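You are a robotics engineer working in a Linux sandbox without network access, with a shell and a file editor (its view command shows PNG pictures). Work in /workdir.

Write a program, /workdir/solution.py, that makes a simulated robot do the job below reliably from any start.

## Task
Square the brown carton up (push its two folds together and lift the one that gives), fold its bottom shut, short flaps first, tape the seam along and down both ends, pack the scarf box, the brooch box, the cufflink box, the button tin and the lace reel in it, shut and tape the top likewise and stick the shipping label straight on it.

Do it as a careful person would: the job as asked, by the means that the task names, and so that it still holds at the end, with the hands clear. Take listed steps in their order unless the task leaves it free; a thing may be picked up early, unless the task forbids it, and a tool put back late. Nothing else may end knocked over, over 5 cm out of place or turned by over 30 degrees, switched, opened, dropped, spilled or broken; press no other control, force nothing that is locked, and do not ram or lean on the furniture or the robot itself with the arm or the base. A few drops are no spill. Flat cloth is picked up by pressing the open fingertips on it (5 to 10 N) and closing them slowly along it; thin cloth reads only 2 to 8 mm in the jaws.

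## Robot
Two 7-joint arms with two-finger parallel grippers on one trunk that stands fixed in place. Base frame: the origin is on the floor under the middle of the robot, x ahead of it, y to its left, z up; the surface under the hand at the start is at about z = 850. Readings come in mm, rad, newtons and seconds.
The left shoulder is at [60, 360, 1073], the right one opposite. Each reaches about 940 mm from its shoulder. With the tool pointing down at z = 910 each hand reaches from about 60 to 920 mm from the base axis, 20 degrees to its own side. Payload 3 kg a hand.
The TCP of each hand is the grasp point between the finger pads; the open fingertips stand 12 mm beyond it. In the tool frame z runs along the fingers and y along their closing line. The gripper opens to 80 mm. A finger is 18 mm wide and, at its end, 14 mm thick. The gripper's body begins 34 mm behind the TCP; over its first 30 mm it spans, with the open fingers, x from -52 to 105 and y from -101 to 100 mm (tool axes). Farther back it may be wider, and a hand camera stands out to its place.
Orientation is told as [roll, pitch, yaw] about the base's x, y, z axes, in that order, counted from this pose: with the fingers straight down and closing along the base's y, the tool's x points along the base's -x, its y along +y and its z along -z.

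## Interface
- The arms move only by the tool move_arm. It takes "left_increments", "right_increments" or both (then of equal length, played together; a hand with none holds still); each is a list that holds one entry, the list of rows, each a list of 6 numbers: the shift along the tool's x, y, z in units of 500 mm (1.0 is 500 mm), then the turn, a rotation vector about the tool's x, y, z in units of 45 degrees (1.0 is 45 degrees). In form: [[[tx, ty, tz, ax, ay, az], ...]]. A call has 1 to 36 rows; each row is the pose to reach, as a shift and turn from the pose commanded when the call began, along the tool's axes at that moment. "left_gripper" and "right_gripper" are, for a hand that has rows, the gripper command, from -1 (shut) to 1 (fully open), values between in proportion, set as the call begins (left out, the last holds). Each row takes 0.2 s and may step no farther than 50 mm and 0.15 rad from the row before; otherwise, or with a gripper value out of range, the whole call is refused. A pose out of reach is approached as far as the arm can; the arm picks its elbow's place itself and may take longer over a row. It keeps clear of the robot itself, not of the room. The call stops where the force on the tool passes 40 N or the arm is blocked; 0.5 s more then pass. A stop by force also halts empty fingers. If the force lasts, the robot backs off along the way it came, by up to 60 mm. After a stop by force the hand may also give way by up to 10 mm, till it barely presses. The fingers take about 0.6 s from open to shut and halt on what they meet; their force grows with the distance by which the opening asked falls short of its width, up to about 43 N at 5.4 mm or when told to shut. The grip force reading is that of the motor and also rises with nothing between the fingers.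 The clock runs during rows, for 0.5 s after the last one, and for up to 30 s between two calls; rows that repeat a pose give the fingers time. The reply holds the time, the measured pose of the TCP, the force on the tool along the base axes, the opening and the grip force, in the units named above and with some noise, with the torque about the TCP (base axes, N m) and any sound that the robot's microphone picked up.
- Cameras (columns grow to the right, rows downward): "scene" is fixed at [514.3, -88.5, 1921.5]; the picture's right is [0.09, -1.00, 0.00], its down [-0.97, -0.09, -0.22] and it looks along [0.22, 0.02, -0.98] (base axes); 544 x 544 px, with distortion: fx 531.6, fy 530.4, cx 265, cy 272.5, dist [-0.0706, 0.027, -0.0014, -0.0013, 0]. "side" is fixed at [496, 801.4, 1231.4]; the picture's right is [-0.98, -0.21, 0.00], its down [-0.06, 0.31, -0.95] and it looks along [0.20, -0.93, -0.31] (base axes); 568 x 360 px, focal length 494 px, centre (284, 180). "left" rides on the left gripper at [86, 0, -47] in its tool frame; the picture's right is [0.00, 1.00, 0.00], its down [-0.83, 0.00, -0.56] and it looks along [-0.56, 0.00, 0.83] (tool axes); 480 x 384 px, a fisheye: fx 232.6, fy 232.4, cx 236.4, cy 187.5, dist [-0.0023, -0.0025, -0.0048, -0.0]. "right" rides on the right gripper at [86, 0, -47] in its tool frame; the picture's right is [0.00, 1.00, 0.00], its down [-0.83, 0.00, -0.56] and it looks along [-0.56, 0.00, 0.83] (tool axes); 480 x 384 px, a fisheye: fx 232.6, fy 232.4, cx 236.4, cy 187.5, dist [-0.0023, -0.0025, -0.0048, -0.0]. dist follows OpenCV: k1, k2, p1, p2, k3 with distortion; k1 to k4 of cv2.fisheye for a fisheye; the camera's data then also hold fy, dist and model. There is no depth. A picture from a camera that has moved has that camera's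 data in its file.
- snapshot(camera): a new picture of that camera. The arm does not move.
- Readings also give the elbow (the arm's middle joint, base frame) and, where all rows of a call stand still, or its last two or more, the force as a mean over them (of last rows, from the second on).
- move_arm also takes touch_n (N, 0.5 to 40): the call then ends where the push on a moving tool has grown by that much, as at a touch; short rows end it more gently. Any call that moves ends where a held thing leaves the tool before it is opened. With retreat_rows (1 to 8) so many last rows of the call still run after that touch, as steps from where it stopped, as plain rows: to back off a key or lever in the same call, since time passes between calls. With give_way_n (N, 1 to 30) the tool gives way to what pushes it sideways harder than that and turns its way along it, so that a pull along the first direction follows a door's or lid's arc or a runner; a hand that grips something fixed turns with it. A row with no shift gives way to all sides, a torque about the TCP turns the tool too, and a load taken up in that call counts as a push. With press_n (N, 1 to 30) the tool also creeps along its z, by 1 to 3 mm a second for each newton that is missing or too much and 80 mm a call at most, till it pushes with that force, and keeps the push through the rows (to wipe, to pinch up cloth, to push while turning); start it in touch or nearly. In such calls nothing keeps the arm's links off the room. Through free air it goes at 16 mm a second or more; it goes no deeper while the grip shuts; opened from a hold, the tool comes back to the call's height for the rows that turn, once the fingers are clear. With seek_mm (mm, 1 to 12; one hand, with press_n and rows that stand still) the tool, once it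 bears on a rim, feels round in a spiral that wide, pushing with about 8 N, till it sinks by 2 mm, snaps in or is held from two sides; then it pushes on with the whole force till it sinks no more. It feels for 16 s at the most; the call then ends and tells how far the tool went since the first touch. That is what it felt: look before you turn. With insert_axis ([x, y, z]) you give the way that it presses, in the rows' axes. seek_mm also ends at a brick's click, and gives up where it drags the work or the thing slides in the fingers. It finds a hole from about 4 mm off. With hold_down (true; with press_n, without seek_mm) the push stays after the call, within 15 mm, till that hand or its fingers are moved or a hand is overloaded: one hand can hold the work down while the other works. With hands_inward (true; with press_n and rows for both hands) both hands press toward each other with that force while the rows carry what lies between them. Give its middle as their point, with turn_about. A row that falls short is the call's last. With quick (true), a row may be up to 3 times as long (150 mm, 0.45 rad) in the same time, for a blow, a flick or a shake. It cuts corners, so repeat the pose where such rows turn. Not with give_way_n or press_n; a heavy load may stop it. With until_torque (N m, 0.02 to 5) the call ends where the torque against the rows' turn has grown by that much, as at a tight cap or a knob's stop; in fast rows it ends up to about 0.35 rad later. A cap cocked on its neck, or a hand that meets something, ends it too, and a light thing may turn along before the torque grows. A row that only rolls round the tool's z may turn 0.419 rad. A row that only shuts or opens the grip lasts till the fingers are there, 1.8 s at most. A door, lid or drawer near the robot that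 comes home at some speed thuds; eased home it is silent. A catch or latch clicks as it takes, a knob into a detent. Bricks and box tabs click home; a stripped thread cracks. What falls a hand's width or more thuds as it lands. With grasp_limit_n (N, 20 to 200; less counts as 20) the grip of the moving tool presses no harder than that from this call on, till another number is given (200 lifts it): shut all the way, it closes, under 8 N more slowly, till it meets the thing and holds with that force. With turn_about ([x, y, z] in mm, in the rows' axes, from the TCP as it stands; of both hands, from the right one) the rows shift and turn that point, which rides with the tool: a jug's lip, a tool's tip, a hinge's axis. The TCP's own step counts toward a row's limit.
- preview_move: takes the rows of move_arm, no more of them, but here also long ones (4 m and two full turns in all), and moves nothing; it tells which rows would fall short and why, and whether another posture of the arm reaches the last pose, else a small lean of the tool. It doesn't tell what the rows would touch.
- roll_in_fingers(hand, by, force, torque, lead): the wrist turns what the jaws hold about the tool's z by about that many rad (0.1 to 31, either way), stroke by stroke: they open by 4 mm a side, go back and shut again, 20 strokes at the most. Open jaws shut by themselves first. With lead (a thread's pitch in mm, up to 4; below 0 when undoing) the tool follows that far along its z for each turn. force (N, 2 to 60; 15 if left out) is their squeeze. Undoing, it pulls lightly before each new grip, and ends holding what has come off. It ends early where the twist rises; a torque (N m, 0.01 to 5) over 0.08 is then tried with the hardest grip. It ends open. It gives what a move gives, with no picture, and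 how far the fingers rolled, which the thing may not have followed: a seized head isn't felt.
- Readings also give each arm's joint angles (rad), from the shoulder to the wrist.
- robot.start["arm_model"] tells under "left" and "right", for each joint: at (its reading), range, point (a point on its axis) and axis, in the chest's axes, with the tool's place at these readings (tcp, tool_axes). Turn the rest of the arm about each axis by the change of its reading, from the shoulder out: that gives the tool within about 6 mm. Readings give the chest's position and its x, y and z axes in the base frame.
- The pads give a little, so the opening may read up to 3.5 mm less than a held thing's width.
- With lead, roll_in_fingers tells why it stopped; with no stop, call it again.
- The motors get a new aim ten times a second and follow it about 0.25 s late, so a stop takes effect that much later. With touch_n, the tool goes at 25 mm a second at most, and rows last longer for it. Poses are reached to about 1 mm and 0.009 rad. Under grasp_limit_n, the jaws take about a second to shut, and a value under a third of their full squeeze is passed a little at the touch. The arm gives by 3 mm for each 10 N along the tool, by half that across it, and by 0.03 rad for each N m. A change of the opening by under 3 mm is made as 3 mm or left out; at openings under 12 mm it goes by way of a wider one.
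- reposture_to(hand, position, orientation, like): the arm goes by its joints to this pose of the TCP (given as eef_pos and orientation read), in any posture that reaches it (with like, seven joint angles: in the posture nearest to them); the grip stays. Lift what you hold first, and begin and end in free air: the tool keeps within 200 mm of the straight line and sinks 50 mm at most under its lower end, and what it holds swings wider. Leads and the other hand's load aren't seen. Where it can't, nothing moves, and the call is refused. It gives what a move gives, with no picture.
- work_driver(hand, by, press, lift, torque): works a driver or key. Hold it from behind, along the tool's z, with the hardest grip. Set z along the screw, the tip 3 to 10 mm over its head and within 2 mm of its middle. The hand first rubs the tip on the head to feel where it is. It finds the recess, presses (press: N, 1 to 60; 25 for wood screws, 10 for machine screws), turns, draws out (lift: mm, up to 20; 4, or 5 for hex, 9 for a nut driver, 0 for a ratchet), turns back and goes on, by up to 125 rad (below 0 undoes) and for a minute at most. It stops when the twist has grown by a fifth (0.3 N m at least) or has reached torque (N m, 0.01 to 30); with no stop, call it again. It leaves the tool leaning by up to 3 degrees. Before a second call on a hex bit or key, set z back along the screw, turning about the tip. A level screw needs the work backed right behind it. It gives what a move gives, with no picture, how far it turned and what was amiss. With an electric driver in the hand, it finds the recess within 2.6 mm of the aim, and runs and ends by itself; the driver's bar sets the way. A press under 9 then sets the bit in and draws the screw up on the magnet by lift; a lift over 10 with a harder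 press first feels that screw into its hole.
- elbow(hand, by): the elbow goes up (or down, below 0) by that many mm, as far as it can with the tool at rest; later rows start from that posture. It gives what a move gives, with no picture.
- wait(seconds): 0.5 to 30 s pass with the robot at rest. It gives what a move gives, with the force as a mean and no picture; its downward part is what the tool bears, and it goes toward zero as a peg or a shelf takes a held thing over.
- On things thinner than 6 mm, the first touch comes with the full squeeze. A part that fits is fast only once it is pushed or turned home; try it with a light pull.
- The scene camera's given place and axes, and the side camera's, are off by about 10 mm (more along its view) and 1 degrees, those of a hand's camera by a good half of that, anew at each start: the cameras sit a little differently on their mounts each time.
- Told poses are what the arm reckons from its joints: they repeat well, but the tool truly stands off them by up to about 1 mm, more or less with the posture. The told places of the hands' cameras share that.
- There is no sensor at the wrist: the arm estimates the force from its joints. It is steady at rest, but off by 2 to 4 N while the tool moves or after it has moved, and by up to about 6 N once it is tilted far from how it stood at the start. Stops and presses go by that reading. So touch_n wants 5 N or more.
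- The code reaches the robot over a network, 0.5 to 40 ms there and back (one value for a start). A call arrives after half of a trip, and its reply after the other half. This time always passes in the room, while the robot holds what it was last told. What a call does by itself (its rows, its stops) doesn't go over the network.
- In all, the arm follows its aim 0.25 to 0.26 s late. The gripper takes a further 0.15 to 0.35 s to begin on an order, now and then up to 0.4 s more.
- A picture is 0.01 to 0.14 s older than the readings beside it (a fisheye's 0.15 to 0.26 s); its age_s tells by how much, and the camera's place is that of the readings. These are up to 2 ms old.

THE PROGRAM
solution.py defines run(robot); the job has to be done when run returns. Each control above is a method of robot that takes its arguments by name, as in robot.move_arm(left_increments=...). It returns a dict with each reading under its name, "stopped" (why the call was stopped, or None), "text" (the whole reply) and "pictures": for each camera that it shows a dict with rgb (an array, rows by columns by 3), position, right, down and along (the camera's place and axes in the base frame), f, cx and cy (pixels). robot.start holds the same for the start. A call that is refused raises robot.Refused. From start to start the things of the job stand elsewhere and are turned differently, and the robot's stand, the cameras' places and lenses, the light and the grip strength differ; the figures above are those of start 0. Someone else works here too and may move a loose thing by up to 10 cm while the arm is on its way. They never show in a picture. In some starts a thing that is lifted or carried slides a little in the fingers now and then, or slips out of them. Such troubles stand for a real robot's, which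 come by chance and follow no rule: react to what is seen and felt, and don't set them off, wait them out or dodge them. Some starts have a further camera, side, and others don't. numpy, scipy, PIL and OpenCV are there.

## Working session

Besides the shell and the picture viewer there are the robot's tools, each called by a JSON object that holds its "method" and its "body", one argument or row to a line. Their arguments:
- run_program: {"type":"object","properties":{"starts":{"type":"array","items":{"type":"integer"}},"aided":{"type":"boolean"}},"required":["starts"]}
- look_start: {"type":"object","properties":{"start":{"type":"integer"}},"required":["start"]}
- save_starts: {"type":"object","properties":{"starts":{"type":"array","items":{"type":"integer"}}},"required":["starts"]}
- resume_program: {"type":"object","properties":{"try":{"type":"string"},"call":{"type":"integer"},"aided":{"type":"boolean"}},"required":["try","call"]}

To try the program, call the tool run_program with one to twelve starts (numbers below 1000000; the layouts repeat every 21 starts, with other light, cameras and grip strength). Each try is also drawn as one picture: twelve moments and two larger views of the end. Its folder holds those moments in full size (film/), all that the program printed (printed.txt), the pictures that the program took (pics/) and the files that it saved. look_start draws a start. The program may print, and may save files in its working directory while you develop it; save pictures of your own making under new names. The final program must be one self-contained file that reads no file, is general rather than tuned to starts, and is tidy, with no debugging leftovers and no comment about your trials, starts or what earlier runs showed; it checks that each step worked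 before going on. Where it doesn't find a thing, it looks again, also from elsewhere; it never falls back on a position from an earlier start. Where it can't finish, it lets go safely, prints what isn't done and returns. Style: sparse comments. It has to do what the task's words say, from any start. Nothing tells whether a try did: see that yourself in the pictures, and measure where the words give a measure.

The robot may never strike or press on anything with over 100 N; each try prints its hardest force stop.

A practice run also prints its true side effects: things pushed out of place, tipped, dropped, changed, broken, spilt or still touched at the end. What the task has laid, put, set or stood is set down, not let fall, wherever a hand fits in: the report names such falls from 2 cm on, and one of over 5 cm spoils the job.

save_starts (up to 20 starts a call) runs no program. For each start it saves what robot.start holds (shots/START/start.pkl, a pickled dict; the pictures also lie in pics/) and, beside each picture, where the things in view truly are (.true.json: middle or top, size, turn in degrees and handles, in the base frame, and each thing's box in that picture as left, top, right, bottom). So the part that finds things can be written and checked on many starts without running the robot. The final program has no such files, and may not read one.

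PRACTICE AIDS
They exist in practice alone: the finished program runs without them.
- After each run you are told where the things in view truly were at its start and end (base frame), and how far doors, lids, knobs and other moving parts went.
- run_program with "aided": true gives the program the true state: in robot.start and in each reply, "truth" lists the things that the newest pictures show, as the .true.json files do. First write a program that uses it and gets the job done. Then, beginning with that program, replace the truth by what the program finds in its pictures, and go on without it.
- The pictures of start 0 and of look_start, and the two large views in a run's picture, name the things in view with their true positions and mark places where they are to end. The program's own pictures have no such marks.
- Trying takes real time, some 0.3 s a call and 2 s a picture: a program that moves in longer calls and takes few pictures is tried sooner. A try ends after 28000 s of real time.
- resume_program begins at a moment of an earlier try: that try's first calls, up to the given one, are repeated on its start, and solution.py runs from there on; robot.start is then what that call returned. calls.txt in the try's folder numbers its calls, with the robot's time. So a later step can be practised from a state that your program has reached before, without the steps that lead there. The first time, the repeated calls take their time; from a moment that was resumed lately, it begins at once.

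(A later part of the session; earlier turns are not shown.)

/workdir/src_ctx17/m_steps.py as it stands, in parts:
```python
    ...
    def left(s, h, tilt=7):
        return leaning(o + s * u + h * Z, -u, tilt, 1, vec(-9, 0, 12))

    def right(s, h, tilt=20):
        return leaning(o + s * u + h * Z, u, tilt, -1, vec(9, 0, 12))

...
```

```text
truly, at the start (base frame, mm): brown carton middle [748.0, -86.0, 852.0], turned -102.0 degrees; scarf box middle [729.0, 293.0, 872.0], turned 11.0 degrees; brown carton inside top [705.0, -77.0, 928.0], turned -102.0 degrees; brooch box middle [698.0, 201.0, 871.0], turned 11.0 degrees; cufflink box middle [793.0, 219.0, 873.0], turned 11.0 degrees; button tin middle [715.0, 119.0, 873.0], turned 11.0 degrees; lace reel middle [809.0, 138.0, 873.0], turned 11.0 degrees; shipping label middle [895.0, -419.0, 925.0], turned -88.0 degrees; brown carton back bottom flap middle [630.0, -214.0, 861.0], turned to 0.0 degrees (shut 90.0, open 0.0); brown carton right bottom flap middle [627.0, -249.0, 854.0], turned to -0.0 degrees (shut 90.0, open 0.0); brown carton back wall middle [717.0, -232.0, 861.0], turned to 178.0 degrees (shut 90.0, open 0.0); brown carton back top flap middle [804.0, -251.0, 861.0], turned to 0.0 degrees (shut 90.0, open 0.0); skein middle [680.0, 460.0, 867.0], turned 110.0 degrees; order board middle [745.0, 210.0, 854.0], turned 11.0 degrees; brown carton front bottom flap middle [661.0, -67.0, 852.0], turned to 0.0 degrees (shut 90.0, open 0.0); brown carton left bottom flap middle [672.0, -34.0, 858.0], turned to 0.0 degrees (shut 90.0, open 0.0)
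truly, at the end (base frame, mm): brown carton middle [660.0, -139.0, 902.0], turned 170.0 degrees; scarf box middle [669.0, -79.0, 868.0], turned 80.0 degrees; brown carton inside top [673.0, -64.0, 858.0], turned 170.0 degrees; brooch box middle [665.0, -107.0, 894.0], turned -9.0 degrees; cufflink box middle [674.0, -52.0, 897.0], turned 81.0 degrees; button tin middle [664.0, -108.0, 923.0], turned 52.0 degrees; lace reel middle [675.0, -51.0, 927.0], turned 42.0 degrees; shipping label middle [664.0, -90.0, 955.0], turned -100.0 degrees; brown carton back top flap middle [678.0, -25.0, 953.0], turned to 90.2 degrees (shut 90.0, open 0.0); order board middle [745.0, 210.0, 854.0], turned 11.0 degrees; brown carton back wall middle [684.0, 12.0, 903.0], turned to 90.8 degrees (shut 90.0, open 0.0); brown carton front top flap middle [667.0, -102.0, 953.0], turned to 90.2 degrees (shut 90.0, open 0.0); brown carton right top flap middle [600.0, -50.0, 949.0], turned to 89.9 degrees (shut 90.0, open 0.0); brown carton left top flap middle [745.0, -77.0, 949.0], turned to 89.9 degrees (shut 90.0, open 0.0); brown carton right wall middle [562.0, -44.0, 903.0], turned to 89.2 degrees (shut 90.0, open 0.0); brown carton back bottom flap middle [678.0, -25.0, 852.0], turned to 89.9 degrees (shut 90.0, open 0.0)
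truly, parts that move: brown carton back bottom flap turns from 90 (shut) to 0 (open) degrees: 0 at the start, -67.8 to 90.3 on the way, 89.9 at the end; brown carton right bottom flap turns from 90 (shut) to 0 (open) degrees: -0 at the start, -0 to 119.1 on the way, 89.7 at the end; brown carton back wall turns from 90 (shut) to 0 (open) degrees: 178 at the start, 45 to 178 on the way, 90.8 at the end; brown carton back top flap turns from 90 (shut) to 0 (open) degrees: 0 at the start, -77.6 to 90.3 on the way, 90.2 at the end; brown carton front bottom flap turns from 90 (shut) to 0 (open) degrees: 0 at the start, -67.8 to 90.3 on the way, 89.9 at the end; brown carton left bottom flap turns from 90 (shut) to 0 (open) degrees: 0 at the start, 0 to 112.1 on the way, 89.7 at the end; brown carton left wall turns from 90 (shut) to 0 (open) degrees: 2 at the start, 2 to 135 on the way, 89.2 at the end; brown carton right wall turns from 90 (shut) to 0 (open) degrees: 2 at the start, 2 to 135 on the way, 89.2 at the end
The carton is packed, taped and labelled.

start 85: the program ran to its end; ended at 842 s after 413 calls; force stops 0; side effects: none; picture: runs/090_start85/film.png
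truly, at the start (base frame, mm): scarf box middle [646.0, 304.0, 872.0], turned 36.0 degrees; brown carton inside top [692.0, -73.0, 928.0], turned -106.0 degrees; brooch box middle [657.0, 207.0, 871.0], turned 36.0 degrees; cufflink box middle [735.0, 263.0, 873.0], turned 36.0 degrees; button tin middle [706.0, 140.0, 873.0], turned 36.0 degrees; lace reel middle [784.0, 197.0, 873.0], turned 36.0 degrees; shipping label middle [871.0, -429.0, 925.0], turned -84.0 degrees; brown carton back bottom flap middle [608.0, -204.0, 861.0], turned to 0.0 degrees (shut 90.0, open 0.0); brown carton right bottom flap middle [602.0, -239.0, 854.0], turned to -0.0 degrees (shut 90.0, open 0.0); brown carton back wall middle [693.0, -229.0, 861.0], turned to 178.0 degrees (shut 90.0, open 0.0); brown carton right wall middle [683.0, -263.0, 854.0], turned to 2.0 degrees (shut 90.0, open 0.0); order board middle [696.0, 235.0, 854.0], turned 36.0 degrees; skein middle [680.0, 460.0, 867.0], turned 110.0 degrees; brown carton front bottom flap middle [650.0, -60.0, 852.0], turned to 0.0 degrees (shut 90.0, open 0.0); brown carton left bottom flap middle [664.0, -28.0, 858.0], turned to 0.0 degrees (shut 90.0, open 0.0); brown carton back top flap middle [779.0, -254.0, 861.0], turned to 0.0 degrees (shut 90.0, open 0.0)
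truly, at the end (base frame, mm): brown carton middle [660.0, -130.0, 902.0], turned 170.0 degrees; scarf box middle [669.0, -71.0, 868.0], turned 80.0 degrees; brown carton inside top [673.0, -54.0, 858.0], turned 170.0 degrees; brooch box middle [665.0, -99.0, 895.0], turned 80.0 degrees; cufflink box middle [673.0, -46.0, 897.0], turned 170.0 degrees; button tin middle [665.0, -99.0, 923.0], turned 77.0 degrees; lace reel middle [677.0, -46.0, 927.0], turned 67.0 degrees; shipping label middle [665.0, -79.0, 955.0], turned -100.0 degrees; brown carton back top flap middle [677.0, -16.0, 953.0], turned to 90.2 degrees (shut 90.0, open 0.0); order board middle [696.0, 235.0, 854.0], turned 36.0 degrees; brown carton back wall middle [684.0, 22.0, 903.0], turned to 90.9 degrees (shut 90.0, open 0.0); brown carton front top flap middle [666.0, -93.0, 953.0], turned to 90.2 degrees (shut 90.0, open 0.0); brown carton right top flap middle [599.0, -42.0, 949.0], turned to 89.9 degrees (shut 90.0, open 0.0); brown carton left top flap middle [744.0, -67.0, 949.0], turned to 89.9 degrees (shut 90.0, open 0.0); brown carton right wall middle [561.0, -35.0, 903.0], turned to 89.1 degrees (shut 90.0, open 0.0); brown carton back bottom flap middle [677.0, -16.0, 852.0], turned to 89.9 degrees (shut 90.0, open 0.0)
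truly, parts that move: brown carton back bottom flap turns from 90 (shut) to 0 (open) degrees: 0 at the start, -67.8 to 90.3 on the way, 89.9 at the end; brown carton right bottom flap turns from 90 (shut) to 0 (open) degrees: -0 at the start, -0 to 123.6 on the way, 89.7 at the end; brown carton back wall turns from 90 (shut) to 0 (open) degrees: 178 at the start, 45 to 178 on the way, 90.9 at the end; brown carton right wall turns from 90 (shut) to 0 (open) degrees: 2 at the start, 2 to 135 on the way, 89.1 at the end; brown carton front bottom flap turns from 90 (shut) to 0 (open) degrees: 0 at the start, -67.8 to 90.3 on the way, 89.9 at the end; brown carton left bottom flap turns from 90 (shut) to 0 (open) degrees: 0 at the start, -0.6 to 113.6 on the way, 89.7 at the end; brown carton back top flap turns from 90 (shut) to 0 (open) degrees: 0 at the start, -82.5 to 90.3 on the way, 90.2 at the end; brown carton left wall turns from 90 (shut) to 0 (open) degrees: 2 at the start, 2 to 135 on the way, 89.1 at the end
The carton is packed, taped and labelled.

start 86: the program ran to its end; ended at 871 s after 438 calls; force stops 0; side effects: none; picture: runs/090_start86/film.png
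truly, at the start (base frame, mm): brown carton middle [715.0, -15.0, 852.0], turned -95.0 degrees; scarf box middle [686.0, 278.0, 872.0], turned 83.0 degrees; brown carton inside top [671.0, -11.0, 928.0], turned -95.0 degrees; brooch box middle [765.0, 220.0, 871.0], turned 83.0 degrees; cufflink box middle [776.0, 315.0, 873.0], turned 83.0 degrees; button tin middle [847.0, 210.0, 873.0], turned 83.0 degrees; lace reel middle [859.0, 305.0, 873.0], turned 83.0 degrees; shipping label middle [984.0, -318.0, 925.0], turned -89.0 degrees; brown carton back bottom flap middle [615.0, -157.0, 861.0], turned to 0.0 degrees (shut 90.0, open 0.0); brown carton right bottom flap middle [616.0, -192.0, 854.0], turned to -0.0 degrees (shut 90.0, open 0.0); brown carton back wall middle [703.0, -164.0, 861.0], turned to 178.0 degrees (shut 90.0, open 0.0); brown carton right wall middle [701.0, -199.0, 854.0], turned to 2.0 degrees (shut 90.0, open 0.0); brown carton front bottom flap middle [627.0, -8.0, 852.0], turned to 0.0 degrees (shut 90.0, open 0.0); brown carton left bottom flap middle [633.0, 27.0, 858.0], turned to 0.0 degrees (shut 90.0, open 0.0); brown carton left wall middle [718.0, 20.0, 858.0], turned to 2.0 degrees (shut 90.0, open 0.0); brown carton back top flap middle [792.0, -171.0, 861.0], turned to 0.0 degrees (shut 90.0, open 0.0)
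truly, at the end (base frame, mm): brown carton middle [680.0, -116.0, 902.0], turned 170.0 degrees; scarf box middle [692.0, -59.0, 868.0], turned 80.0 degrees; brown carton inside top [694.0, -40.0, 858.0], turned 170.0 degrees; brooch box middle [688.0, -87.0, 895.0], turned -99.0 degrees; cufflink box middle [697.0, -31.0, 897.0], turned 81.0 degrees; button tin middle [688.0, -86.0, 923.0], turned 64.0 degrees; lace reel middle [694.0, -31.0, 927.0], turned 94.0 degrees; shipping label middle [684.0, -67.0, 956.0], turned -100.0 degrees; brown carton back top flap middle [699.0, -2.0, 953.0], turned to 90.2 degrees (shut 90.0, open 0.0); order board middle [770.0, 267.0, 854.0], turned 83.0 degrees; brown carton back wall middle [706.0, 35.0, 903.0], turned to 90.5 degrees (shut 90.0, open 0.0); brown carton right top flap middle [620.0, -27.0, 949.0], turned to 89.9 degrees (shut 90.0, open 0.0); brown carton left top flap middle [765.0, -54.0, 949.0], turned to 89.9 degrees (shut 90.0, open 0.0); brown carton front top flap middle [687.0, -79.0, 953.0], turned to 90.2 degrees (shut 90.0, open 0.0); brown carton back bottom flap middle [699.0, -2.0, 852.0], turned to 89.8 degrees (shut 90.0, open 0.0); brown carton right wall middle [583.0, -21.0, 903.0], turned to 89.5 degrees (shut 90.0, open 0.0)
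truly, parts that move: brown carton back bottom flap turns from 90 (shut) to 0 (open) degrees: 0 at the start, -67.8 to 90.3 on the way, 89.8 at the end; brown carton right bottom flap turns from 90 (shut) to 0 (open) degrees: -0 at the start, -0 to 123.6 on the way, 89.7 at the end; brown carton back wall turns from 90 (shut) to 0 (open) degrees: 178 at the start, 45 to 178 on the way, 90.5 at the end; brown carton right wall turns from 90 (shut) to 0 (open) degrees: 2 at the start, 2 to 135 on the way, 89.5 at the end; brown carton front bottom flap turns from 90 (shut) to 0 (open) degrees: 0 at the start, -68.1 to 90.3 on the way, 89.8 at the end; brown carton left bottom flap turns from 90 (shut) to 0 (open) degrees: 0 at the start, -0.3 to 115.8 on the way, 89.7 at the end; brown carton left wall turns from 90 (shut) to 0 (open) degrees: 2 at the start, 2 to 135 on the way, 89.5 at the end; brown carton back top flap turns from 90 (shut) to 0 (open) degrees: 0 at the start, -82.5 to 90.3 on the way, 90.2 at the end
The carton is packed, taped and labelled.

start 87: the program ran to its end; ended at 830 s after 409 calls; force stops 0; side effects: none; picture: runs/090_start87/film.png
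truly, at the start (base frame, mm): brown carton middle [681.0, -115.0, 852.0], turned -95.0 degrees; scarf box middle [782.0, 151.0, 872.0], turned -132.0 degrees; brown carton inside top [637.0, -112.0, 928.0], turned -95.0 degrees; brooch box middle [751.0, 243.0, 871.0], turned -132.0 degrees; cufflink box middle [686.0, 172.0, 873.0], turned -132.0 degrees; button tin middle [689.0, 299.0, 873.0], turned -132.0 degrees; lace reel middle [625.0, 227.0, 873.0], turned -132.0 degrees; shipping label middle [938.0, -438.0, 925.0], turned -97.0 degrees; brown carton back bottom flap middle [581.0, -257.0, 861.0], turned to 0.0 degrees (shut 90.0, open 0.0); order board middle [718.0, 208.0, 854.0], turned -132.0 degrees; brown carton right bottom flap middle [582.0, -293.0, 854.0], turned to -0.0 degrees (shut 90.0, open 0.0); brown carton back wall middle [670.0, -264.0, 861.0], turned to 178.0 degrees (shut 90.0, open 0.0); brown carton right wall middle [667.0, -300.0, 854.0], turned to 2.0 degrees (shut 90.0, open 0.0); brown carton front bottom flap middle [593.0, -108.0, 852.0], turned to 0.0 degrees (shut 90.0, open 0.0); brown carton back top flap middle [758.0, -272.0, 861.0], turned to 0.0 degrees (shut 90.0, open 0.0); brown carton right top flap middle [751.0, -306.0, 854.0], turned to -0.0 degrees (shut 90.0, open 0.0)
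truly, at the end (base frame, mm): brown carton middle [657.0, -155.0, 902.0], turned 170.0 degrees; scarf box middle [668.0, -94.0, 868.0], turned -100.0 degrees; brown carton inside top [671.0, -79.0, 858.0], turned 170.0 degrees; brooch box middle [664.0, -122.0, 895.0], turned -100.0 degrees; cufflink box middle [673.0, -66.0, 897.0], turned -99.0 degrees; button tin middle [665.0, -122.0, 923.0], turned -91.0 degrees; lace reel middle [673.0, -67.0, 927.0], turned -102.0 degrees; shipping label middle [665.0, -103.0, 955.0], turned -101.0 degrees; brown carton back top flap middle [676.0, -41.0, 953.0], turned to 90.2 degrees (shut 90.0, open 0.0); order board middle [718.0, 208.0, 854.0], turned -132.0 degrees; brown carton front top flap middle [664.0, -117.0, 953.0], turned to 90.2 degrees (shut 90.0, open 0.0); brown carton back wall middle [683.0, -3.0, 903.0], turned to 90.7 degrees (shut 90.0, open 0.0); brown carton right top flap middle [598.0, -66.0, 949.0], turned to 89.9 degrees (shut 90.0, open 0.0); brown carton left top flap middle [743.0, -92.0, 949.0], turned to 89.9 degrees (shut 90.0, open 0.0); brown carton right wall middle [560.0, -59.0, 903.0], turned to 89.3 degrees (shut 90.0, open 0.0); brown carton back bottom flap middle [676.0, -41.0, 852.0], turned to 89.9 degrees (shut 90.0, open 0.0)
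truly, parts that move: brown carton back bottom flap turns from 90 (shut) to 0 (open) degrees: 0 at the start, -68.1 to 90.3 on the way, 89.9 at the end; brown carton right bottom flap turns from 90 (shut) to 0 (open) degrees: -0 at the start, -0 to 124.4 on the way, 89.7 at the end; brown carton back wall turns from 90 (shut) to 0 (open) degrees: 178 at the start, 45 to 178 on the way, 90.7 at the end; brown carton right wall turns from 90 (shut) to 0 (open) degrees: 2 at the start, 2 to 135 on the way, 89.3 at the end; brown carton front bottom flap turns from 90 (shut) to 0 (open) degrees: 0 at the start, -67.6 to 90.1 on the way, 89.9 at the end; brown carton back top flap turns from 90 (shut) to 0 (open) degrees: 0 at the start, -79.7 to 90.3 on the way, 90.2 at the end; brown carton right top flap turns from 90 (shut) to 0 (open) degrees: -0 at the start, -0 to 119.4 on the way, 89.9 at the end; brown carton left wall turns from 90 (shut) to 0 (open) degrees: 2 at the start, 2 to 135 on the way, 89.3 at the end
The carton is packed, taped and labelled.

start 88: the program ran to its end; ended at 881 s after 436 calls; force stops 0; side effects: none; picture: runs/090_start88/film.png
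truly, at the start (base frame, mm): brown carton middle [692.0, -41.0, 852.0], turned -63.0 degrees; scarf box middle [742.0, 366.0, 872.0], turned -17.0 degrees; brown carton inside top [652.0, -61.0, 928.0], turned -63.0 degrees; brooch box middle [671.0, 300.0, 871.0], turned -17.0 degrees; cufflink box middle [763.0, 271.0, 873.0], turned -17.0 degrees; button tin middle [646.0, 221.0, 873.0], turned -17.0 degrees; lace reel middle [738.0, 192.0, 873.0], turned -17.0 degrees; shipping label middle [880.0, -378.0, 925.0], turned -90.0 degrees; brown carton back bottom flap middle [680.0, -215.0, 861.0], turned to 0.0 degrees (shut 90.0, open 0.0); brown carton front bottom flap middle [613.0, -81.0, 852.0], turned to 0.0 degrees (shut 90.0, open 0.0); brown carton left bottom flap middle [601.0, -48.0, 858.0], turned to 0.0 degrees (shut 90.0, open 0.0); brown carton back wall middle [760.0, -175.0, 861.0], turned to 178.0 degrees (shut 90.0, open 0.0); brown carton right bottom flap middle [700.0, -244.0, 854.0], turned to -0.0 degrees (shut 90.0, open 0.0); brown carton left wall middle [676.0, -10.0, 858.0], turned to 2.0 degrees (shut 90.0, open 0.0); brown carton right wall middle [776.0, -206.0, 854.0], turned to 2.0 degrees (shut 90.0, open 0.0); brown carton back top flap middle [839.0, -135.0, 861.0], turned to 0.0 degrees (shut 90.0, open 0.0)
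truly, at the end (base frame, mm): brown carton middle [657.0, -116.0, 902.0], turned 169.0 degrees; scarf box middle [669.0, -60.0, 868.0], turned 79.0 degrees; brown carton inside top [671.0, -41.0, 858.0], turned 169.0 degrees; brooch box middle [664.0, -87.0, 895.0], turned -10.0 degrees; cufflink box middle [674.0, -30.0, 897.0], turned -11.0 degrees; button tin middle [664.0, -85.0, 923.0], turned 22.0 degrees; lace reel middle [676.0, -33.0, 927.0], turned 12.0 degrees; shipping label middle [659.0, -66.0, 955.0], turned -101.0 degrees; brown carton back top flap middle [676.0, -3.0, 953.0], turned to 90.2 degrees (shut 90.0, open 0.0); order board middle [717.0, 285.0, 854.0], turned -17.0 degrees; brown carton back wall middle [684.0, 35.0, 903.0], turned to 90.8 degrees (shut 90.0, open 0.0); brown carton front top flap middle [664.0, -79.0, 953.0], turned to 90.2 degrees (shut 90.0, open 0.0); brown carton right top flap middle [598.0, -27.0, 949.0], turned to 89.9 degrees (shut 90.0, open 0.0); brown carton left top flap middle [742.0, -55.0, 949.0], turned to 89.9 degrees (shut 90.0, open 0.0); brown carton back bottom flap middle [676.0, -3.0, 852.0], turned to 89.8 degrees (shut 90.0, open 0.0); brown carton right wall middle [560.0, -20.0, 903.0], turned to 89.2 degrees (shut 90.0, open 0.0)
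truly, parts that move: brown carton back bottom flap turns from 90 (shut) to 0 (open) degrees: 0 at the start, -68.1 to 90.3 on the way, 89.8 at the end; brown carton front bottom flap turns from 90 (shut) to 0 (open) degrees: 0 at the start, -68.4 to 90.3 on the way, 89.8 at the end; brown carton left bottom flap turns from 90 (shut) to 0 (open) degrees: 0 at the start, -0.3 to 114.7 on the way, 89.7 at the end; brown carton back wall turns from 90 (shut) to 0 (open) degrees: 178 at the start, 45 to 178 on the way, 90.8 at the end; brown carton right bottom flap turns from 90 (shut) to 0 (open) degrees: -0 at the start, -0 to 126.6 on the way, 89.7 at the end; brown carton left wall turns from 90 (shut) to 0 (open) degrees: 2 at the start, 2 to 135 on the way, 89.2 at the end; brown carton right wall turns from 90 (shut) to 0 (open) degrees: 2 at the start, 2 to 135 on the way, 89.2 at the end; brown carton back top flap turns from 90 (shut) to 0 (open) degrees: 0 at the start, -74.6 to 90.3 on the way, 90.2 at the end
The carton is packed, taped and labelled.

start 89: the program ran to its end; ended at 851 s after 413 calls; force stops 0; side effects: none; picture: runs/090_start89/film.png
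truly, at the start (base frame, mm): brown carton middle [722.0, -47.0, 852.0], turned -94.0 degrees; scarf box middle [768.0, 334.0, 872.0], turned -44.0 degrees; brown carton inside top [677.0, -44.0, 928.0], turned -94.0 degrees; brooch box middle [674.0, 305.0, 871.0], turned -44.0 degrees; cufflink box middle [744.0, 239.0, 873.0], turned -44.0 degrees; button tin middle [617.0, 245.0, 873.0], turned -44.0 degrees; lace reel middle [686.0, 179.0, 873.0], turned -44.0 degrees; shipping label middle [865.0, -373.0, 925.0], turned -93.0 degrees; order board middle [709.0, 272.0, 854.0], turned -44.0 degrees; skein middle [680.0, 510.0, 867.0], turned 110.0 degrees; brown carton back bottom flap middle [623.0, -191.0, 861.0], turned to 0.0 degrees (shut 90.0, open 0.0); brown carton right bottom flap middle [625.0, -226.0, 854.0], turned to -0.0 degrees (shut 90.0, open 0.0); brown carton front bottom flap middle [633.0, -41.0, 852.0], turned to 0.0 degrees (shut 90.0, open 0.0); brown carton back wall middle [712.0, -197.0, 861.0], turned to 178.0 degrees (shut 90.0, open 0.0); brown carton left bottom flap middle [639.0, -6.0, 858.0], turned to 0.0 degrees (shut 90.0, open 0.0); brown carton right wall middle [710.0, -232.0, 854.0], turned to 2.0 degrees (shut 90.0, open 0.0)
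truly, at the end (base frame, mm): brown carton middle [653.0, -115.0, 902.0], turned 170.0 degrees; scarf box middle [663.0, -53.0, 868.0], turned 80.0 degrees; brown carton inside top [666.0, -39.0, 858.0], turned 170.0 degrees; brooch box middle [658.0, -84.0, 895.0], turned -10.0 degrees; cufflink box middle [667.0, -28.0, 897.0], turned -10.0 degrees; button tin middle [657.0, -83.0, 923.0], turned -4.0 degrees; lace reel middle [669.0, -31.0, 927.0], turned -13.0 degrees; shipping label middle [657.0, -62.0, 955.0], turned -100.0 degrees; brown carton back top flap middle [672.0, -1.0, 953.0], turned to 90.2 degrees (shut 90.0, open 0.0); order board middle [709.0, 272.0, 854.0], turned -44.0 degrees; brown carton back wall middle [679.0, 37.0, 903.0], turned to 90.7 degrees (shut 90.0, open 0.0); brown carton front top flap middle [659.0, -77.0, 953.0], turned to 90.2 degrees (shut 90.0, open 0.0); brown carton left top flap middle [738.0, -53.0, 949.0], turned to 89.9 degrees (shut 90.0, open 0.0); brown carton right top flap middle [593.0, -25.0, 949.0], turned to 89.9 degrees (shut 90.0, open 0.0); brown carton back bottom flap middle [672.0, -1.0, 852.0], turned to 89.9 degrees (shut 90.0, open 0.0); brown carton left wall middle [776.0, -59.0, 903.0], turned to 89.3 degrees (shut 90.0, open 0.0)
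truly, parts that move: brown carton back bottom flap turns from 90 (shut) to 0 (open) degrees: 0 at the start, -68.2 to 90.3 on the way, 89.9 at the end; brown carton right bottom flap turns from 90 (shut) to 0 (open) degrees: -0 at the start, -0 to 125.7 on the way, 89.7 at the end; brown carton front bottom flap turns from 90 (shut) to 0 (open) degrees: 0 at the start, -68.3 to 90.3 on the way, 89.9 at the end; brown carton back wall turns from 90 (shut) to 0 (open) degrees: 178 at the start, 45 to 178 on the way, 90.7 at the end; brown carton left bottom flap turns from 90 (shut) to 0 (open) degrees: 0 at the start, -0.3 to 115.2 on the way, 89.7 at the end; brown carton right wall turns from 90 (shut) to 0 (open) degrees: 2 at the start, 2 to 135 on the way, 89.3 at the end; brown carton left wall turns from 90 (shut) to 0 (open) degrees: 2 at the start, 2 to 135 on the way, 89.3 at the end; brown carton right top flap turns from 90 (shut) to 0 (open) degrees: -0 at the start, -0.1 to 117.9 on the way, 89.9 at the end
The carton is packed, taped and labelled.

start 90: the program ran to its end; ended at 850 s after 424 calls; force stops 0; side effects: none; picture: runs/090_start90/film.png
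truly, at the start (base frame, mm): brown carton middle [725.0, -89.0, 852.0], turned -83.0 degrees; scarf box middle [711.0, 286.0, 872.0], turned 16.0 degrees; brown carton inside top [681.0, -95.0, 928.0], turned -83.0 degrees; brooch box middle [687.0, 191.0, 871.0], turned 16.0 degrees; cufflink box middle [780.0, 217.0, 873.0], turned 16.0 degrees; button tin middle [710.0, 111.0, 873.0], turned 16.0 degrees; lace reel middle [802.0, 137.0, 873.0], turned 16.0 degrees; shipping label middle [874.0, -425.0, 925.0], turned -91.0 degrees; brown carton back bottom flap middle [656.0, -249.0, 861.0], turned to 0.0 degrees (shut 90.0, open 0.0); brown carton right bottom flap middle [664.0, -283.0, 854.0], turned to -0.0 degrees (shut 90.0, open 0.0); brown carton back wall middle [744.0, -238.0, 861.0], turned to 178.0 degrees (shut 90.0, open 0.0); brown carton front bottom flap middle [637.0, -100.0, 852.0], turned to 0.0 degrees (shut 90.0, open 0.0); brown carton left bottom flap middle [636.0, -65.0, 858.0], turned to 0.0 degrees (shut 90.0, open 0.0); brown carton left wall middle [721.0, -54.0, 858.0], turned to 2.0 degrees (shut 90.0, open 0.0); brown carton back top flap middle [832.0, -226.0, 861.0], turned to 0.0 degrees (shut 90.0, open 0.0); order board middle [734.0, 204.0, 854.0], turned 16.0 degrees
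truly, at the end (base frame, mm): brown carton middle [659.0, -148.0, 902.0], turned 170.0 degrees; scarf box middle [671.0, -89.0, 868.0], turned 81.0 degrees; brown carton inside top [672.0, -72.0, 858.0], turned 170.0 degrees; brooch box middle [665.0, -118.0, 895.0], turned -9.0 degrees; cufflink box middle [677.0, -63.0, 897.0], turned 81.0 degrees; button tin middle [666.0, -119.0, 923.0], turned 57.0 degrees; lace reel middle [675.0, -63.0, 927.0], turned 46.0 degrees; shipping label middle [665.0, -96.0, 955.0], turned -100.0 degrees; brown carton back top flap middle [677.0, -34.0, 953.0], turned to 90.2 degrees (shut 90.0, open 0.0); order board middle [734.0, 204.0, 854.0], turned 16.0 degrees; brown carton front top flap middle [666.0, -111.0, 953.0], turned to 90.2 degrees (shut 90.0, open 0.0); brown carton back wall middle [683.0, 4.0, 903.0], turned to 90.8 degrees (shut 90.0, open 0.0); brown carton right top flap middle [598.0, -60.0, 949.0], turned to 89.9 degrees (shut 90.0, open 0.0); brown carton left top flap middle [744.0, -85.0, 949.0], turned to 89.9 degrees (shut 90.0, open 0.0); brown carton right wall middle [561.0, -53.0, 903.0], turned to 89.2 degrees (shut 90.0, open 0.0); brown carton back bottom flap middle [677.0, -34.0, 852.0], turned to 89.8 degrees (shut 90.0, open 0.0)
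truly, parts that move: brown carton back bottom flap turns from 90 (shut) to 0 (open) degrees: 0 at the start, -67.8 to 90.3 on the way, 89.8 at the end; brown carton right bottom flap turns from 90 (shut) to 0 (open) degrees: -0 at the start, -0 to 123 on the way, 89.7 at the end; brown carton back wall turns from 90 (shut) to 0 (open) degrees: 178 at the start, 45 to 178 on the way, 90.8 at the end; brown carton front bottom flap turns from 90 (shut) to 0 (open) degrees: 0 at the start, -67.7 to 90.3 on the way, 89.8 at the end; brown carton left bottom flap turns from 90 (shut) to 0 (open) degrees: 0 at the start, -0.2 to 112.8 on the way, 89.7 at the end; brown carton left wall turns from 90 (shut) to 0 (open) degrees: 2 at the start, 2 to 135 on the way, 89.2 at the end; brown carton back top flap turns from 90 (shut) to 0 (open) degrees: 0 at the start, -81.4 to 90.3 on the way, 90.2 at the end; brown carton front top flap turns from 90 (shut) to 0 (open) degrees: 0 at the start, -104.6 to 90.3 on the way, 90.2 at the end
The carton is packed, taped and labelled.

start 91: the program ran to its end; ended at 872 s after 437 calls; force stops 0; side effects: none; picture: runs/090_start91/film.png
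truly, at the start (base frame, mm): scarf box middle [653.0, 274.0, 872.0], turned 89.0 degrees; brown carton inside top [670.0, 19.0, 928.0], turned -82.0 degrees; brooch box middle [737.0, 225.0, 871.0], turned 89.0 degrees; cufflink box middle [739.0, 321.0, 873.0], turned 89.0 degrees; button tin middle [820.0, 223.0, 873.0], turned 89.0 degrees; lace reel middle [822.0, 319.0, 873.0], turned 89.0 degrees; shipping label middle [881.0, -328.0, 925.0], turned -89.0 degrees; brown carton right bottom flap middle [658.0, -169.0, 854.0], turned to -0.0 degrees (shut 90.0, open 0.0); brown carton back bottom flap middle [649.0, -135.0, 861.0], turned to 0.0 degrees (shut 90.0, open 0.0); brown carton right wall middle [742.0, -157.0, 854.0], turned to 2.0 degrees (shut 90.0, open 0.0); brown carton back wall middle [736.0, -122.0, 861.0], turned to 178.0 degrees (shut 90.0, open 0.0); brown carton right top flap middle [826.0, -144.0, 854.0], turned to -0.0 degrees (shut 90.0, open 0.0); brown carton back top flap middle [824.0, -109.0, 861.0], turned to 0.0 degrees (shut 90.0, open 0.0); brown carton front bottom flap middle [626.0, 13.0, 852.0], turned to 0.1 degrees (shut 90.0, open 0.0); red tape gun middle [751.0, -444.0, 879.0], turned 0.0 degrees; brown carton left bottom flap middle [625.0, 48.0, 858.0], turned to 0.0 degrees (shut 90.0, open 0.0)
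truly, at the end (base frame, mm): brown carton middle [659.0, -117.0, 902.0], turned 170.0 degrees; scarf box middle [670.0, -58.0, 868.0], turned 79.0 degrees; brown carton inside top [673.0, -41.0, 858.0], turned 170.0 degrees; brooch box middle [664.0, -85.0, 895.0], turned 79.0 degrees; cufflink box middle [675.0, -30.0, 897.0], turned 169.0 degrees; button tin middle [664.0, -86.0, 923.0], turned 89.0 degrees; lace reel middle [675.0, -31.0, 927.0], turned 118.0 degrees; shipping label middle [667.0, -69.0, 955.0], turned -100.0 degrees; brown carton back top flap middle [678.0, -3.0, 953.0], turned to 90.2 degrees (shut 90.0, open 0.0); order board middle [738.0, 273.0, 854.0], turned 89.0 degrees; brown carton back wall middle [685.0, 35.0, 903.0], turned to 90.8 degrees (shut 90.0, open 0.0); brown carton front top flap middle [666.0, -79.0, 953.0], turned to 90.2 degrees (shut 90.0, open 0.0); brown carton right top flap middle [600.0, -27.0, 949.0], turned to 89.9 degrees (shut 90.0, open 0.0); brown carton left top flap middle [744.0, -55.0, 949.0], turned to 89.9 degrees (shut 90.0, open 0.0); brown carton back bottom flap middle [678.0, -3.0, 852.0], turned to 89.8 degrees (shut 90.0, open 0.0); brown carton right wall middle [562.0, -20.0, 903.0], turned to 89.2 degrees (shut 90.0, open 0.0)
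truly, parts that move: brown carton right bottom flap turns from 90 (shut) to 0 (open) degrees: -0 at the start, -0 to 122.4 on the way, 89.7 at the end; brown carton back bottom flap turns from 90 (shut) to 0 (open) degrees: 0 at the start, -68.4 to 90.3 on the way, 89.8 at the end; brown carton right wall turns from 90 (shut) to 0 (open) degrees: 2 at the start, 2 to 135 on the way, 89.2 at the end; brown carton back wall turns from 90 (shut) to 0 (open) degrees: 178 at the start, 45 to 178 on the way, 90.8 at the end; brown carton right top flap turns from 90 (shut) to 0 (open) degrees: -0 at the start, -0 to 117.7 on the way, 89.9 at the end; brown carton back top flap turns from 90 (shut) to 0 (open) degrees: 0 at the start, -82.4 to 90.3 on the way, 90.2 at the end; brown carton front bottom flap turns from 90 (shut) to 0 (open) degrees: 0.1 at the start, -67.8 to 90.3 on the way, 89.8 at the end; brown carton left bottom flap turns from 90 (shut) to 0 (open) degrees: 0 at the start, -0.2 to 115.2 on the way, 89.7 at the end
The carton is packed, taped and labelled.

start 92: the program ran to its end; ended at 852 s after 421 calls; force stops 0; side effects: none; picture: runs/090_start92/film.png
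truly, at the start (base frame, mm): brown carton middle [720.0, 5.0, 852.0], turned -90.0 degrees; scarf box middle [885.0, 260.0, 872.0], turned -90.0 degrees; brown carton inside top [675.0, 5.0, 928.0], turned -90.0 degrees; brooch box middle [800.0, 308.0, 871.0], turned -90.0 degrees; cufflink box middle [800.0, 212.0, 873.0], turned -90.0 degrees; button tin middle [717.0, 308.0, 873.0], turned -90.0 degrees; lace reel middle [717.0, 212.0, 873.0], turned -90.0 degrees; shipping label middle [884.0, -332.0, 925.0], turned -90.0 degrees; brown carton back bottom flap middle [631.0, -145.0, 861.0], turned to 0.0 degrees (shut 90.0, open 0.0); brown carton right bottom flap middle [635.0, -180.0, 854.0], turned to -0.0 degrees (shut 90.0, open 0.0); brown carton back wall middle [720.0, -145.0, 861.0], turned to 178.0 degrees (shut 90.0, open 0.0); brown carton front bottom flap middle [631.0, 5.0, 852.0], turned to 0.0 degrees (shut 90.0, open 0.0); brown carton left bottom flap middle [635.0, 40.0, 858.0], turned to 0.0 degrees (shut 90.0, open 0.0); brown carton left wall middle [720.0, 40.0, 858.0], turned to 2.0 degrees (shut 90.0, open 0.0); brown carton back top flap middle [809.0, -145.0, 861.0], turned to 0.0 degrees (shut 90.0, open 0.0); skein middle [680.0, 560.0, 867.0], turned 110.0 degrees
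truly, at the end (base frame, mm): brown carton middle [661.0, -116.0, 902.0], turned 170.0 degrees; scarf box middle [668.0, -60.0, 868.0], turned -100.0 degrees; brown carton inside top [674.0, -41.0, 858.0], turned 170.0 degrees; brooch box middle [668.0, -87.0, 895.0], turned -99.0 degrees; cufflink box middle [677.0, -31.0, 897.0], turned -99.0 degrees; button tin middle [667.0, -87.0, 923.0], turned -162.0 degrees; lace reel middle [677.0, -31.0, 927.0], turned -62.0 degrees; shipping label middle [665.0, -68.0, 955.0], turned -100.0 degrees; brown carton back top flap middle [679.0, -2.0, 953.0], turned to 90.2 degrees (shut 90.0, open 0.0); brown carton back wall middle [685.0, 35.0, 903.0], turned to 90.6 degrees (shut 90.0, open 0.0); order board middle [802.0, 260.0, 854.0], turned -90.0 degrees; brown carton front top flap middle [667.0, -79.0, 953.0], turned to 90.2 degrees (shut 90.0, open 0.0); brown carton right top flap middle [601.0, -28.0, 949.0], turned to 89.9 degrees (shut 90.0, open 0.0); brown carton left top flap middle [746.0, -53.0, 949.0], turned to 89.9 degrees (shut 90.0, open 0.0); brown carton back bottom flap middle [679.0, -2.0, 852.0], turned to 89.8 degrees (shut 90.0, open 0.0); brown carton right wall middle [563.0, -22.0, 903.0], turned to 89.4 degrees (shut 90.0, open 0.0)
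truly, parts that move: brown carton back bottom flap turns from 90 (shut) to 0 (open) degrees: 0 at the start, -67.7 to 90.3 on the way, 89.8 at the end; brown carton right bottom flap turns from 90 (shut) to 0 (open) degrees: -0 at the start, -0 to 124.9 on the way, 89.7 at the end; brown carton back wall turns from 90 (shut) to 0 (open) degrees: 178 at the start, 45 to 178 on the way, 90.6 at the end; brown carton front bottom flap turns from 90 (shut) to 0 (open) degrees: 0 at the start, -68 to 90.3 on the way, 89.8 at the end; brown carton left bottom flap turns from 90 (shut) to 0 (open) degrees: 0 at the start, -0.5 to 115.8 on the way, 89.7 at the end; brown carton left wall turns from 90 (shut) to 0 (open) degrees: 2 at the start, 2 to 135 on the way, 89.4 at the end; brown carton back top flap turns from 90 (shut) to 0 (open) degrees: 0 at the start, -83 to 90.3 on the way, 90.2 at the end; brown carton left top flap turns from 90 (shut) to 0 (open) degrees: 0 at the start, -0.2 to 121.6 on the way, 89.9 at the end
The carton is packed, taped and labelled.
```

```bash
cd /workdir && ls runs/090_start71 runs/090_start71/film | head -40; for d in runs/090_start*; do echo $d $(ls $d/pics | grep -c "left.png") $(ls $d/pics | grep -c "right.png") $(grep -c -i "stop" $d/calls.txt); done; head -5 runs/090_start71/calls.txt; grep -n -i "force\|left the tool\|slip" runs/090_start71/calls.txt | head -20
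```

```text
runs/090_start71:
calls.txt
film
film.png
pics
printed.txt
solution.py

runs/090_start71/film:
00_0s.png
01_45s.png
02_73s.png
03_112s.png
04_165s.png
05_205s.png
06_288s.png
07_359s.png
08_498s.png
09_685s.png
10_759s.png
11_884s.png
runs/090_start71 33 29 0
runs/090_start82 24 28 0
runs/090_start83 24 29 0
runs/090_start84 24 31 0
runs/090_start85 24 29 0
runs/090_start86 29 31 0
runs/090_start87 24 28 0
runs/090_start88 31 30 0
runs/090_start89 24 28 0
runs/090_start90 31 28 0
runs/090_start91 29 31 0
runs/090_start92 29 28 0
1 1.9 s reposture_to
2 3.9 s reposture_to
3 5.0 s move_arm
4 5.1 s snapshot
5 5.1 s snapshot
```

View /workdir/runs/090_start71/film.png

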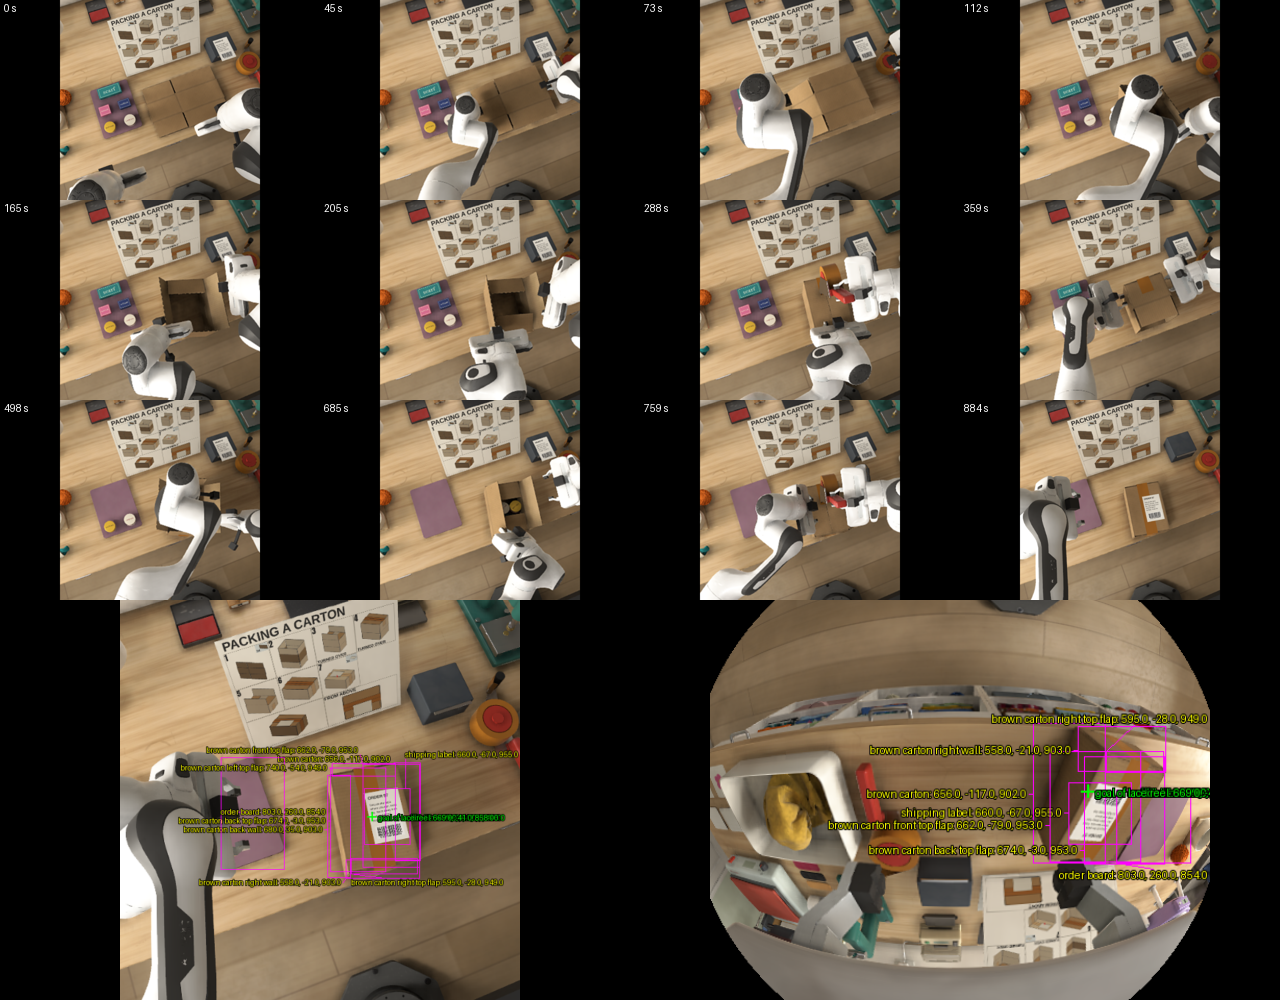

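```bash
cd /workdir && cat runs/090_start71/printed.txt; for s in 71 86 88 90 91 92 84; do echo "== $s"; ls runs/090_start$s/pics | grep png | tr '\n' ' '; echo; done; cat mont.py
```

```text
The carton is packed, taped and labelled.
== 71
000_left.png 000_right.png 000_scene.png 000_side.png 005_left.png 006_right.png 008_left.png 009_right.png 011_left.png 012_right.png 015_left.png 016_right.png 018_left.png 019_right.png 027_right.png 042_left.png 044_right.png 065_left.png 066_right.png 128_right.png 146_right.png 150_right.png 160_right.png 162_right.png 164_right.png 201_right.png 202_right.png 223_left.png 224_right.png 234_left.png 241_left.png 243_left.png 245_left.png 248_left.png 257_left.png 259_left.png 262_left.png 271_left.png 273_left.png 277_left.png 286_left.png 288_left.png 294_left.png 297_left.png 299_left.png 301_left.png 303_left.png 305_left.png 308_left.png 317_left.png 319_left.png 322_left.png 331_left.png 382_right.png 399_right.png 403_right.png 413_right.png 415_right.png 417_right.png 451_right.png 452_right.png 456_right.png 463_right.png 490_right.png 
== 86
000_left.png 000_right.png 000_scene.png 000_side.png 006_left.png 007_right.png 009_left.png 010_right.png 013_left.png 014_right.png 016_left.png 017_right.png 019_left.png 020_right.png 028_right.png 043_left.png 045_right.png 066_left.png 067_right.png 129_right.png 147_right.png 151_right.png 161_right.png 163_right.png 165_right.png 202_right.png 203_right.png 224_left.png 225_right.png 235_left.png 238_left.png 246_left.png 249_left.png 252_left.png 258_left.png 260_left.png 263_left.png 265_left.png 268_left.png 276_left.png 279_left.png 282_left.png 290_left.png 292_left.png 296_left.png 304_left.png 306_left.png 309_left.png 318_left.png 370_right.png 387_right.png 391_right.png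 400_right.png 402_right.png 407_right.png 417_right.png 419_right.png 421_right.png 455_right.png 456_right.png 460_right.png 487_right.png 
== 88
000_left.png 000_right.png 000_scene.png 000_side.png 006_left.png 007_right.png 009_left.png 010_right.png 012_left.png 013_right.png 016_left.png 017_right.png 019_left.png 020_right.png 028_right.png 036_right.png 044_right.png 059_left.png 061_right.png 082_left.png 083_right.png 143_right.png 162_right.png 165_right.png 175_right.png 177_right.png 179_right.png 216_right.png 217_right.png 238_left.png 239_right.png 249_left.png 252_left.png 260_left.png 263_left.png 266_left.png 270_left.png 272_left.png 274_left.png 277_left.png 279_left.png 281_left.png 284_left.png 293_left.png 295_left.png 298_left.png 306_left.png 309_left.png 312_left.png 320_left.png 322_left.png 325_left.png 334_left.png 386_right.png 402_right.png 407_right.png 416_right.png 418_right.png 420_right.png 454_right.png 455_right.png 459_right.png 487_right.png 
== 90
000_left.png 000_right.png 000_scene.png 000_side.png 005_left.png 006_right.png 009_left.png 010_right.png 012_left.png 013_right.png 015_left.png 016_right.png 019_left.png 020_right.png 028_right.png 043_left.png 045_right.png 066_left.png 067_right.png 129_right.png 147_right.png 151_right.png 161_right.png 163_right.png 165_right.png 202_right.png 203_right.png 224_left.png 225_right.png 235_left.png 238_left.png 247_left.png 249_left.png 252_left.png 261_left.png 263_left.png 265_left.png 267_left.png 269_left.png 272_left.png 281_left.png 283_left.png 286_left.png 291_left.png 293_left.png 295_left.png 298_left.png 307_left.png 309_left.png 312_left.png 320_left.png 372_right.png 389_right.png 393_right.png 403_right.png 405_right.png 407_right.png 441_right.png 442_right.png 446_right.png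 473_right.png 
== 91
000_left.png 000_right.png 000_scene.png 000_side.png 005_left.png 006_right.png 009_left.png 010_right.png 012_left.png 013_right.png 015_left.png 016_right.png 019_left.png 020_right.png 028_right.png 043_left.png 045_right.png 066_left.png 067_right.png 128_right.png 147_right.png 151_right.png 161_right.png 163_right.png 165_right.png 202_right.png 203_right.png 224_left.png 225_right.png 235_left.png 238_left.png 246_left.png 249_left.png 252_left.png 257_left.png 259_left.png 261_left.png 264_left.png 267_left.png 275_left.png 278_left.png 281_left.png 289_left.png 291_left.png 295_left.png 303_left.png 305_left.png 308_left.png 317_left.png 369_right.png 386_right.png 390_right.png 399_right.png 401_right.png 407_right.png 416_right.png 418_right.png 420_right.png 454_right.png 455_right.png 459_right.png 486_right.png 
== 92
000_left.png 000_right.png 000_scene.png 000_side.png 004_left.png 005_right.png 008_left.png 009_right.png 011_left.png 012_right.png 014_left.png 015_right.png 018_left.png 019_right.png 027_right.png 042_left.png 044_right.png 065_left.png 066_right.png 127_right.png 146_right.png 150_right.png 160_right.png 162_right.png 164_right.png 201_right.png 202_right.png 223_left.png 224_right.png 234_left.png 237_left.png 246_left.png 248_left.png 251_left.png 260_left.png 262_left.png 266_left.png 275_left.png 277_left.png 280_left.png 286_left.png 288_left.png 290_left.png 292_left.png 295_left.png 304_left.png 306_left.png 309_left.png 317_left.png 369_right.png 386_right.png 390_right.png 400_right.png 402_right.png 404_right.png 438_right.png 439_right.png 443_right.png 470_right.png 
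== 84
000_left.png 000_right.png 000_scene.png 000_side.png 007_left.png 008_right.png 010_left.png 011_right.png 014_left.png 015_right.png 017_left.png 018_right.png 020_left.png 021_right.png 029_right.png 044_left.png 046_right.png 067_left.png 068_right.png 129_right.png 148_right.png 152_right.png 162_right.png 164_right.png 166_right.png 203_right.png 204_right.png 225_left.png 226_right.png 236_left.png 239_left.png 248_left.png 250_left.png 253_left.png 262_left.png 264_left.png 267_left.png 276_left.png 278_left.png 281_left.png 290_left.png 292_left.png 295_left.png 303_left.png 355_right.png 372_right.png 377_right.png 386_right.png 388_right.png 393_right.png 403_right.png 405_right.png 407_right.png 441_right.png 442_right.png 446_right.png 473_right.png 
import cv2,numpy as np,sys
def mont(files,dst,cols=3,k=1.0,labels=None,box=None):
    ims=[]
    for i,f in enumerate(files):
        im=cv2.imread(f) if isinstance(f,str) else f.copy()
        if box: im=im[box[1]:box[3],box[0]:box[2]]
        im=cv2.resize(im,None,fx=k,fy=k,interpolation=cv2.INTER_CUBIC if k>1 else cv2.INTER_AREA)
        cv2.putText(im,str(labels[i]) if labels else (f.split('/')[-1] if isinstance(f,str) else str(i)),(4,16),0,0.55,(0,255,255),2)
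        ims.append(im)
    H=max(i.shape[0] for i in ims);W=max(i.shape[1] for i in ims)
    rows=(len(ims)+cols-1)//cols
    out=np.zeros((rows*H,cols*W,3),np.uint8)
    for n,i in enumerate(ims): out[n//cols*H:n//cols*H+i.shape[0],n%cols*W:n%cols*W+i.shape[1]]=i
    cv2.imwrite(dst,out)
if __name__=='__main__':
    mont(sys.argv[4:],sys.argv[1],int(sys.argv[2]),float(sys.argv[3]))
```

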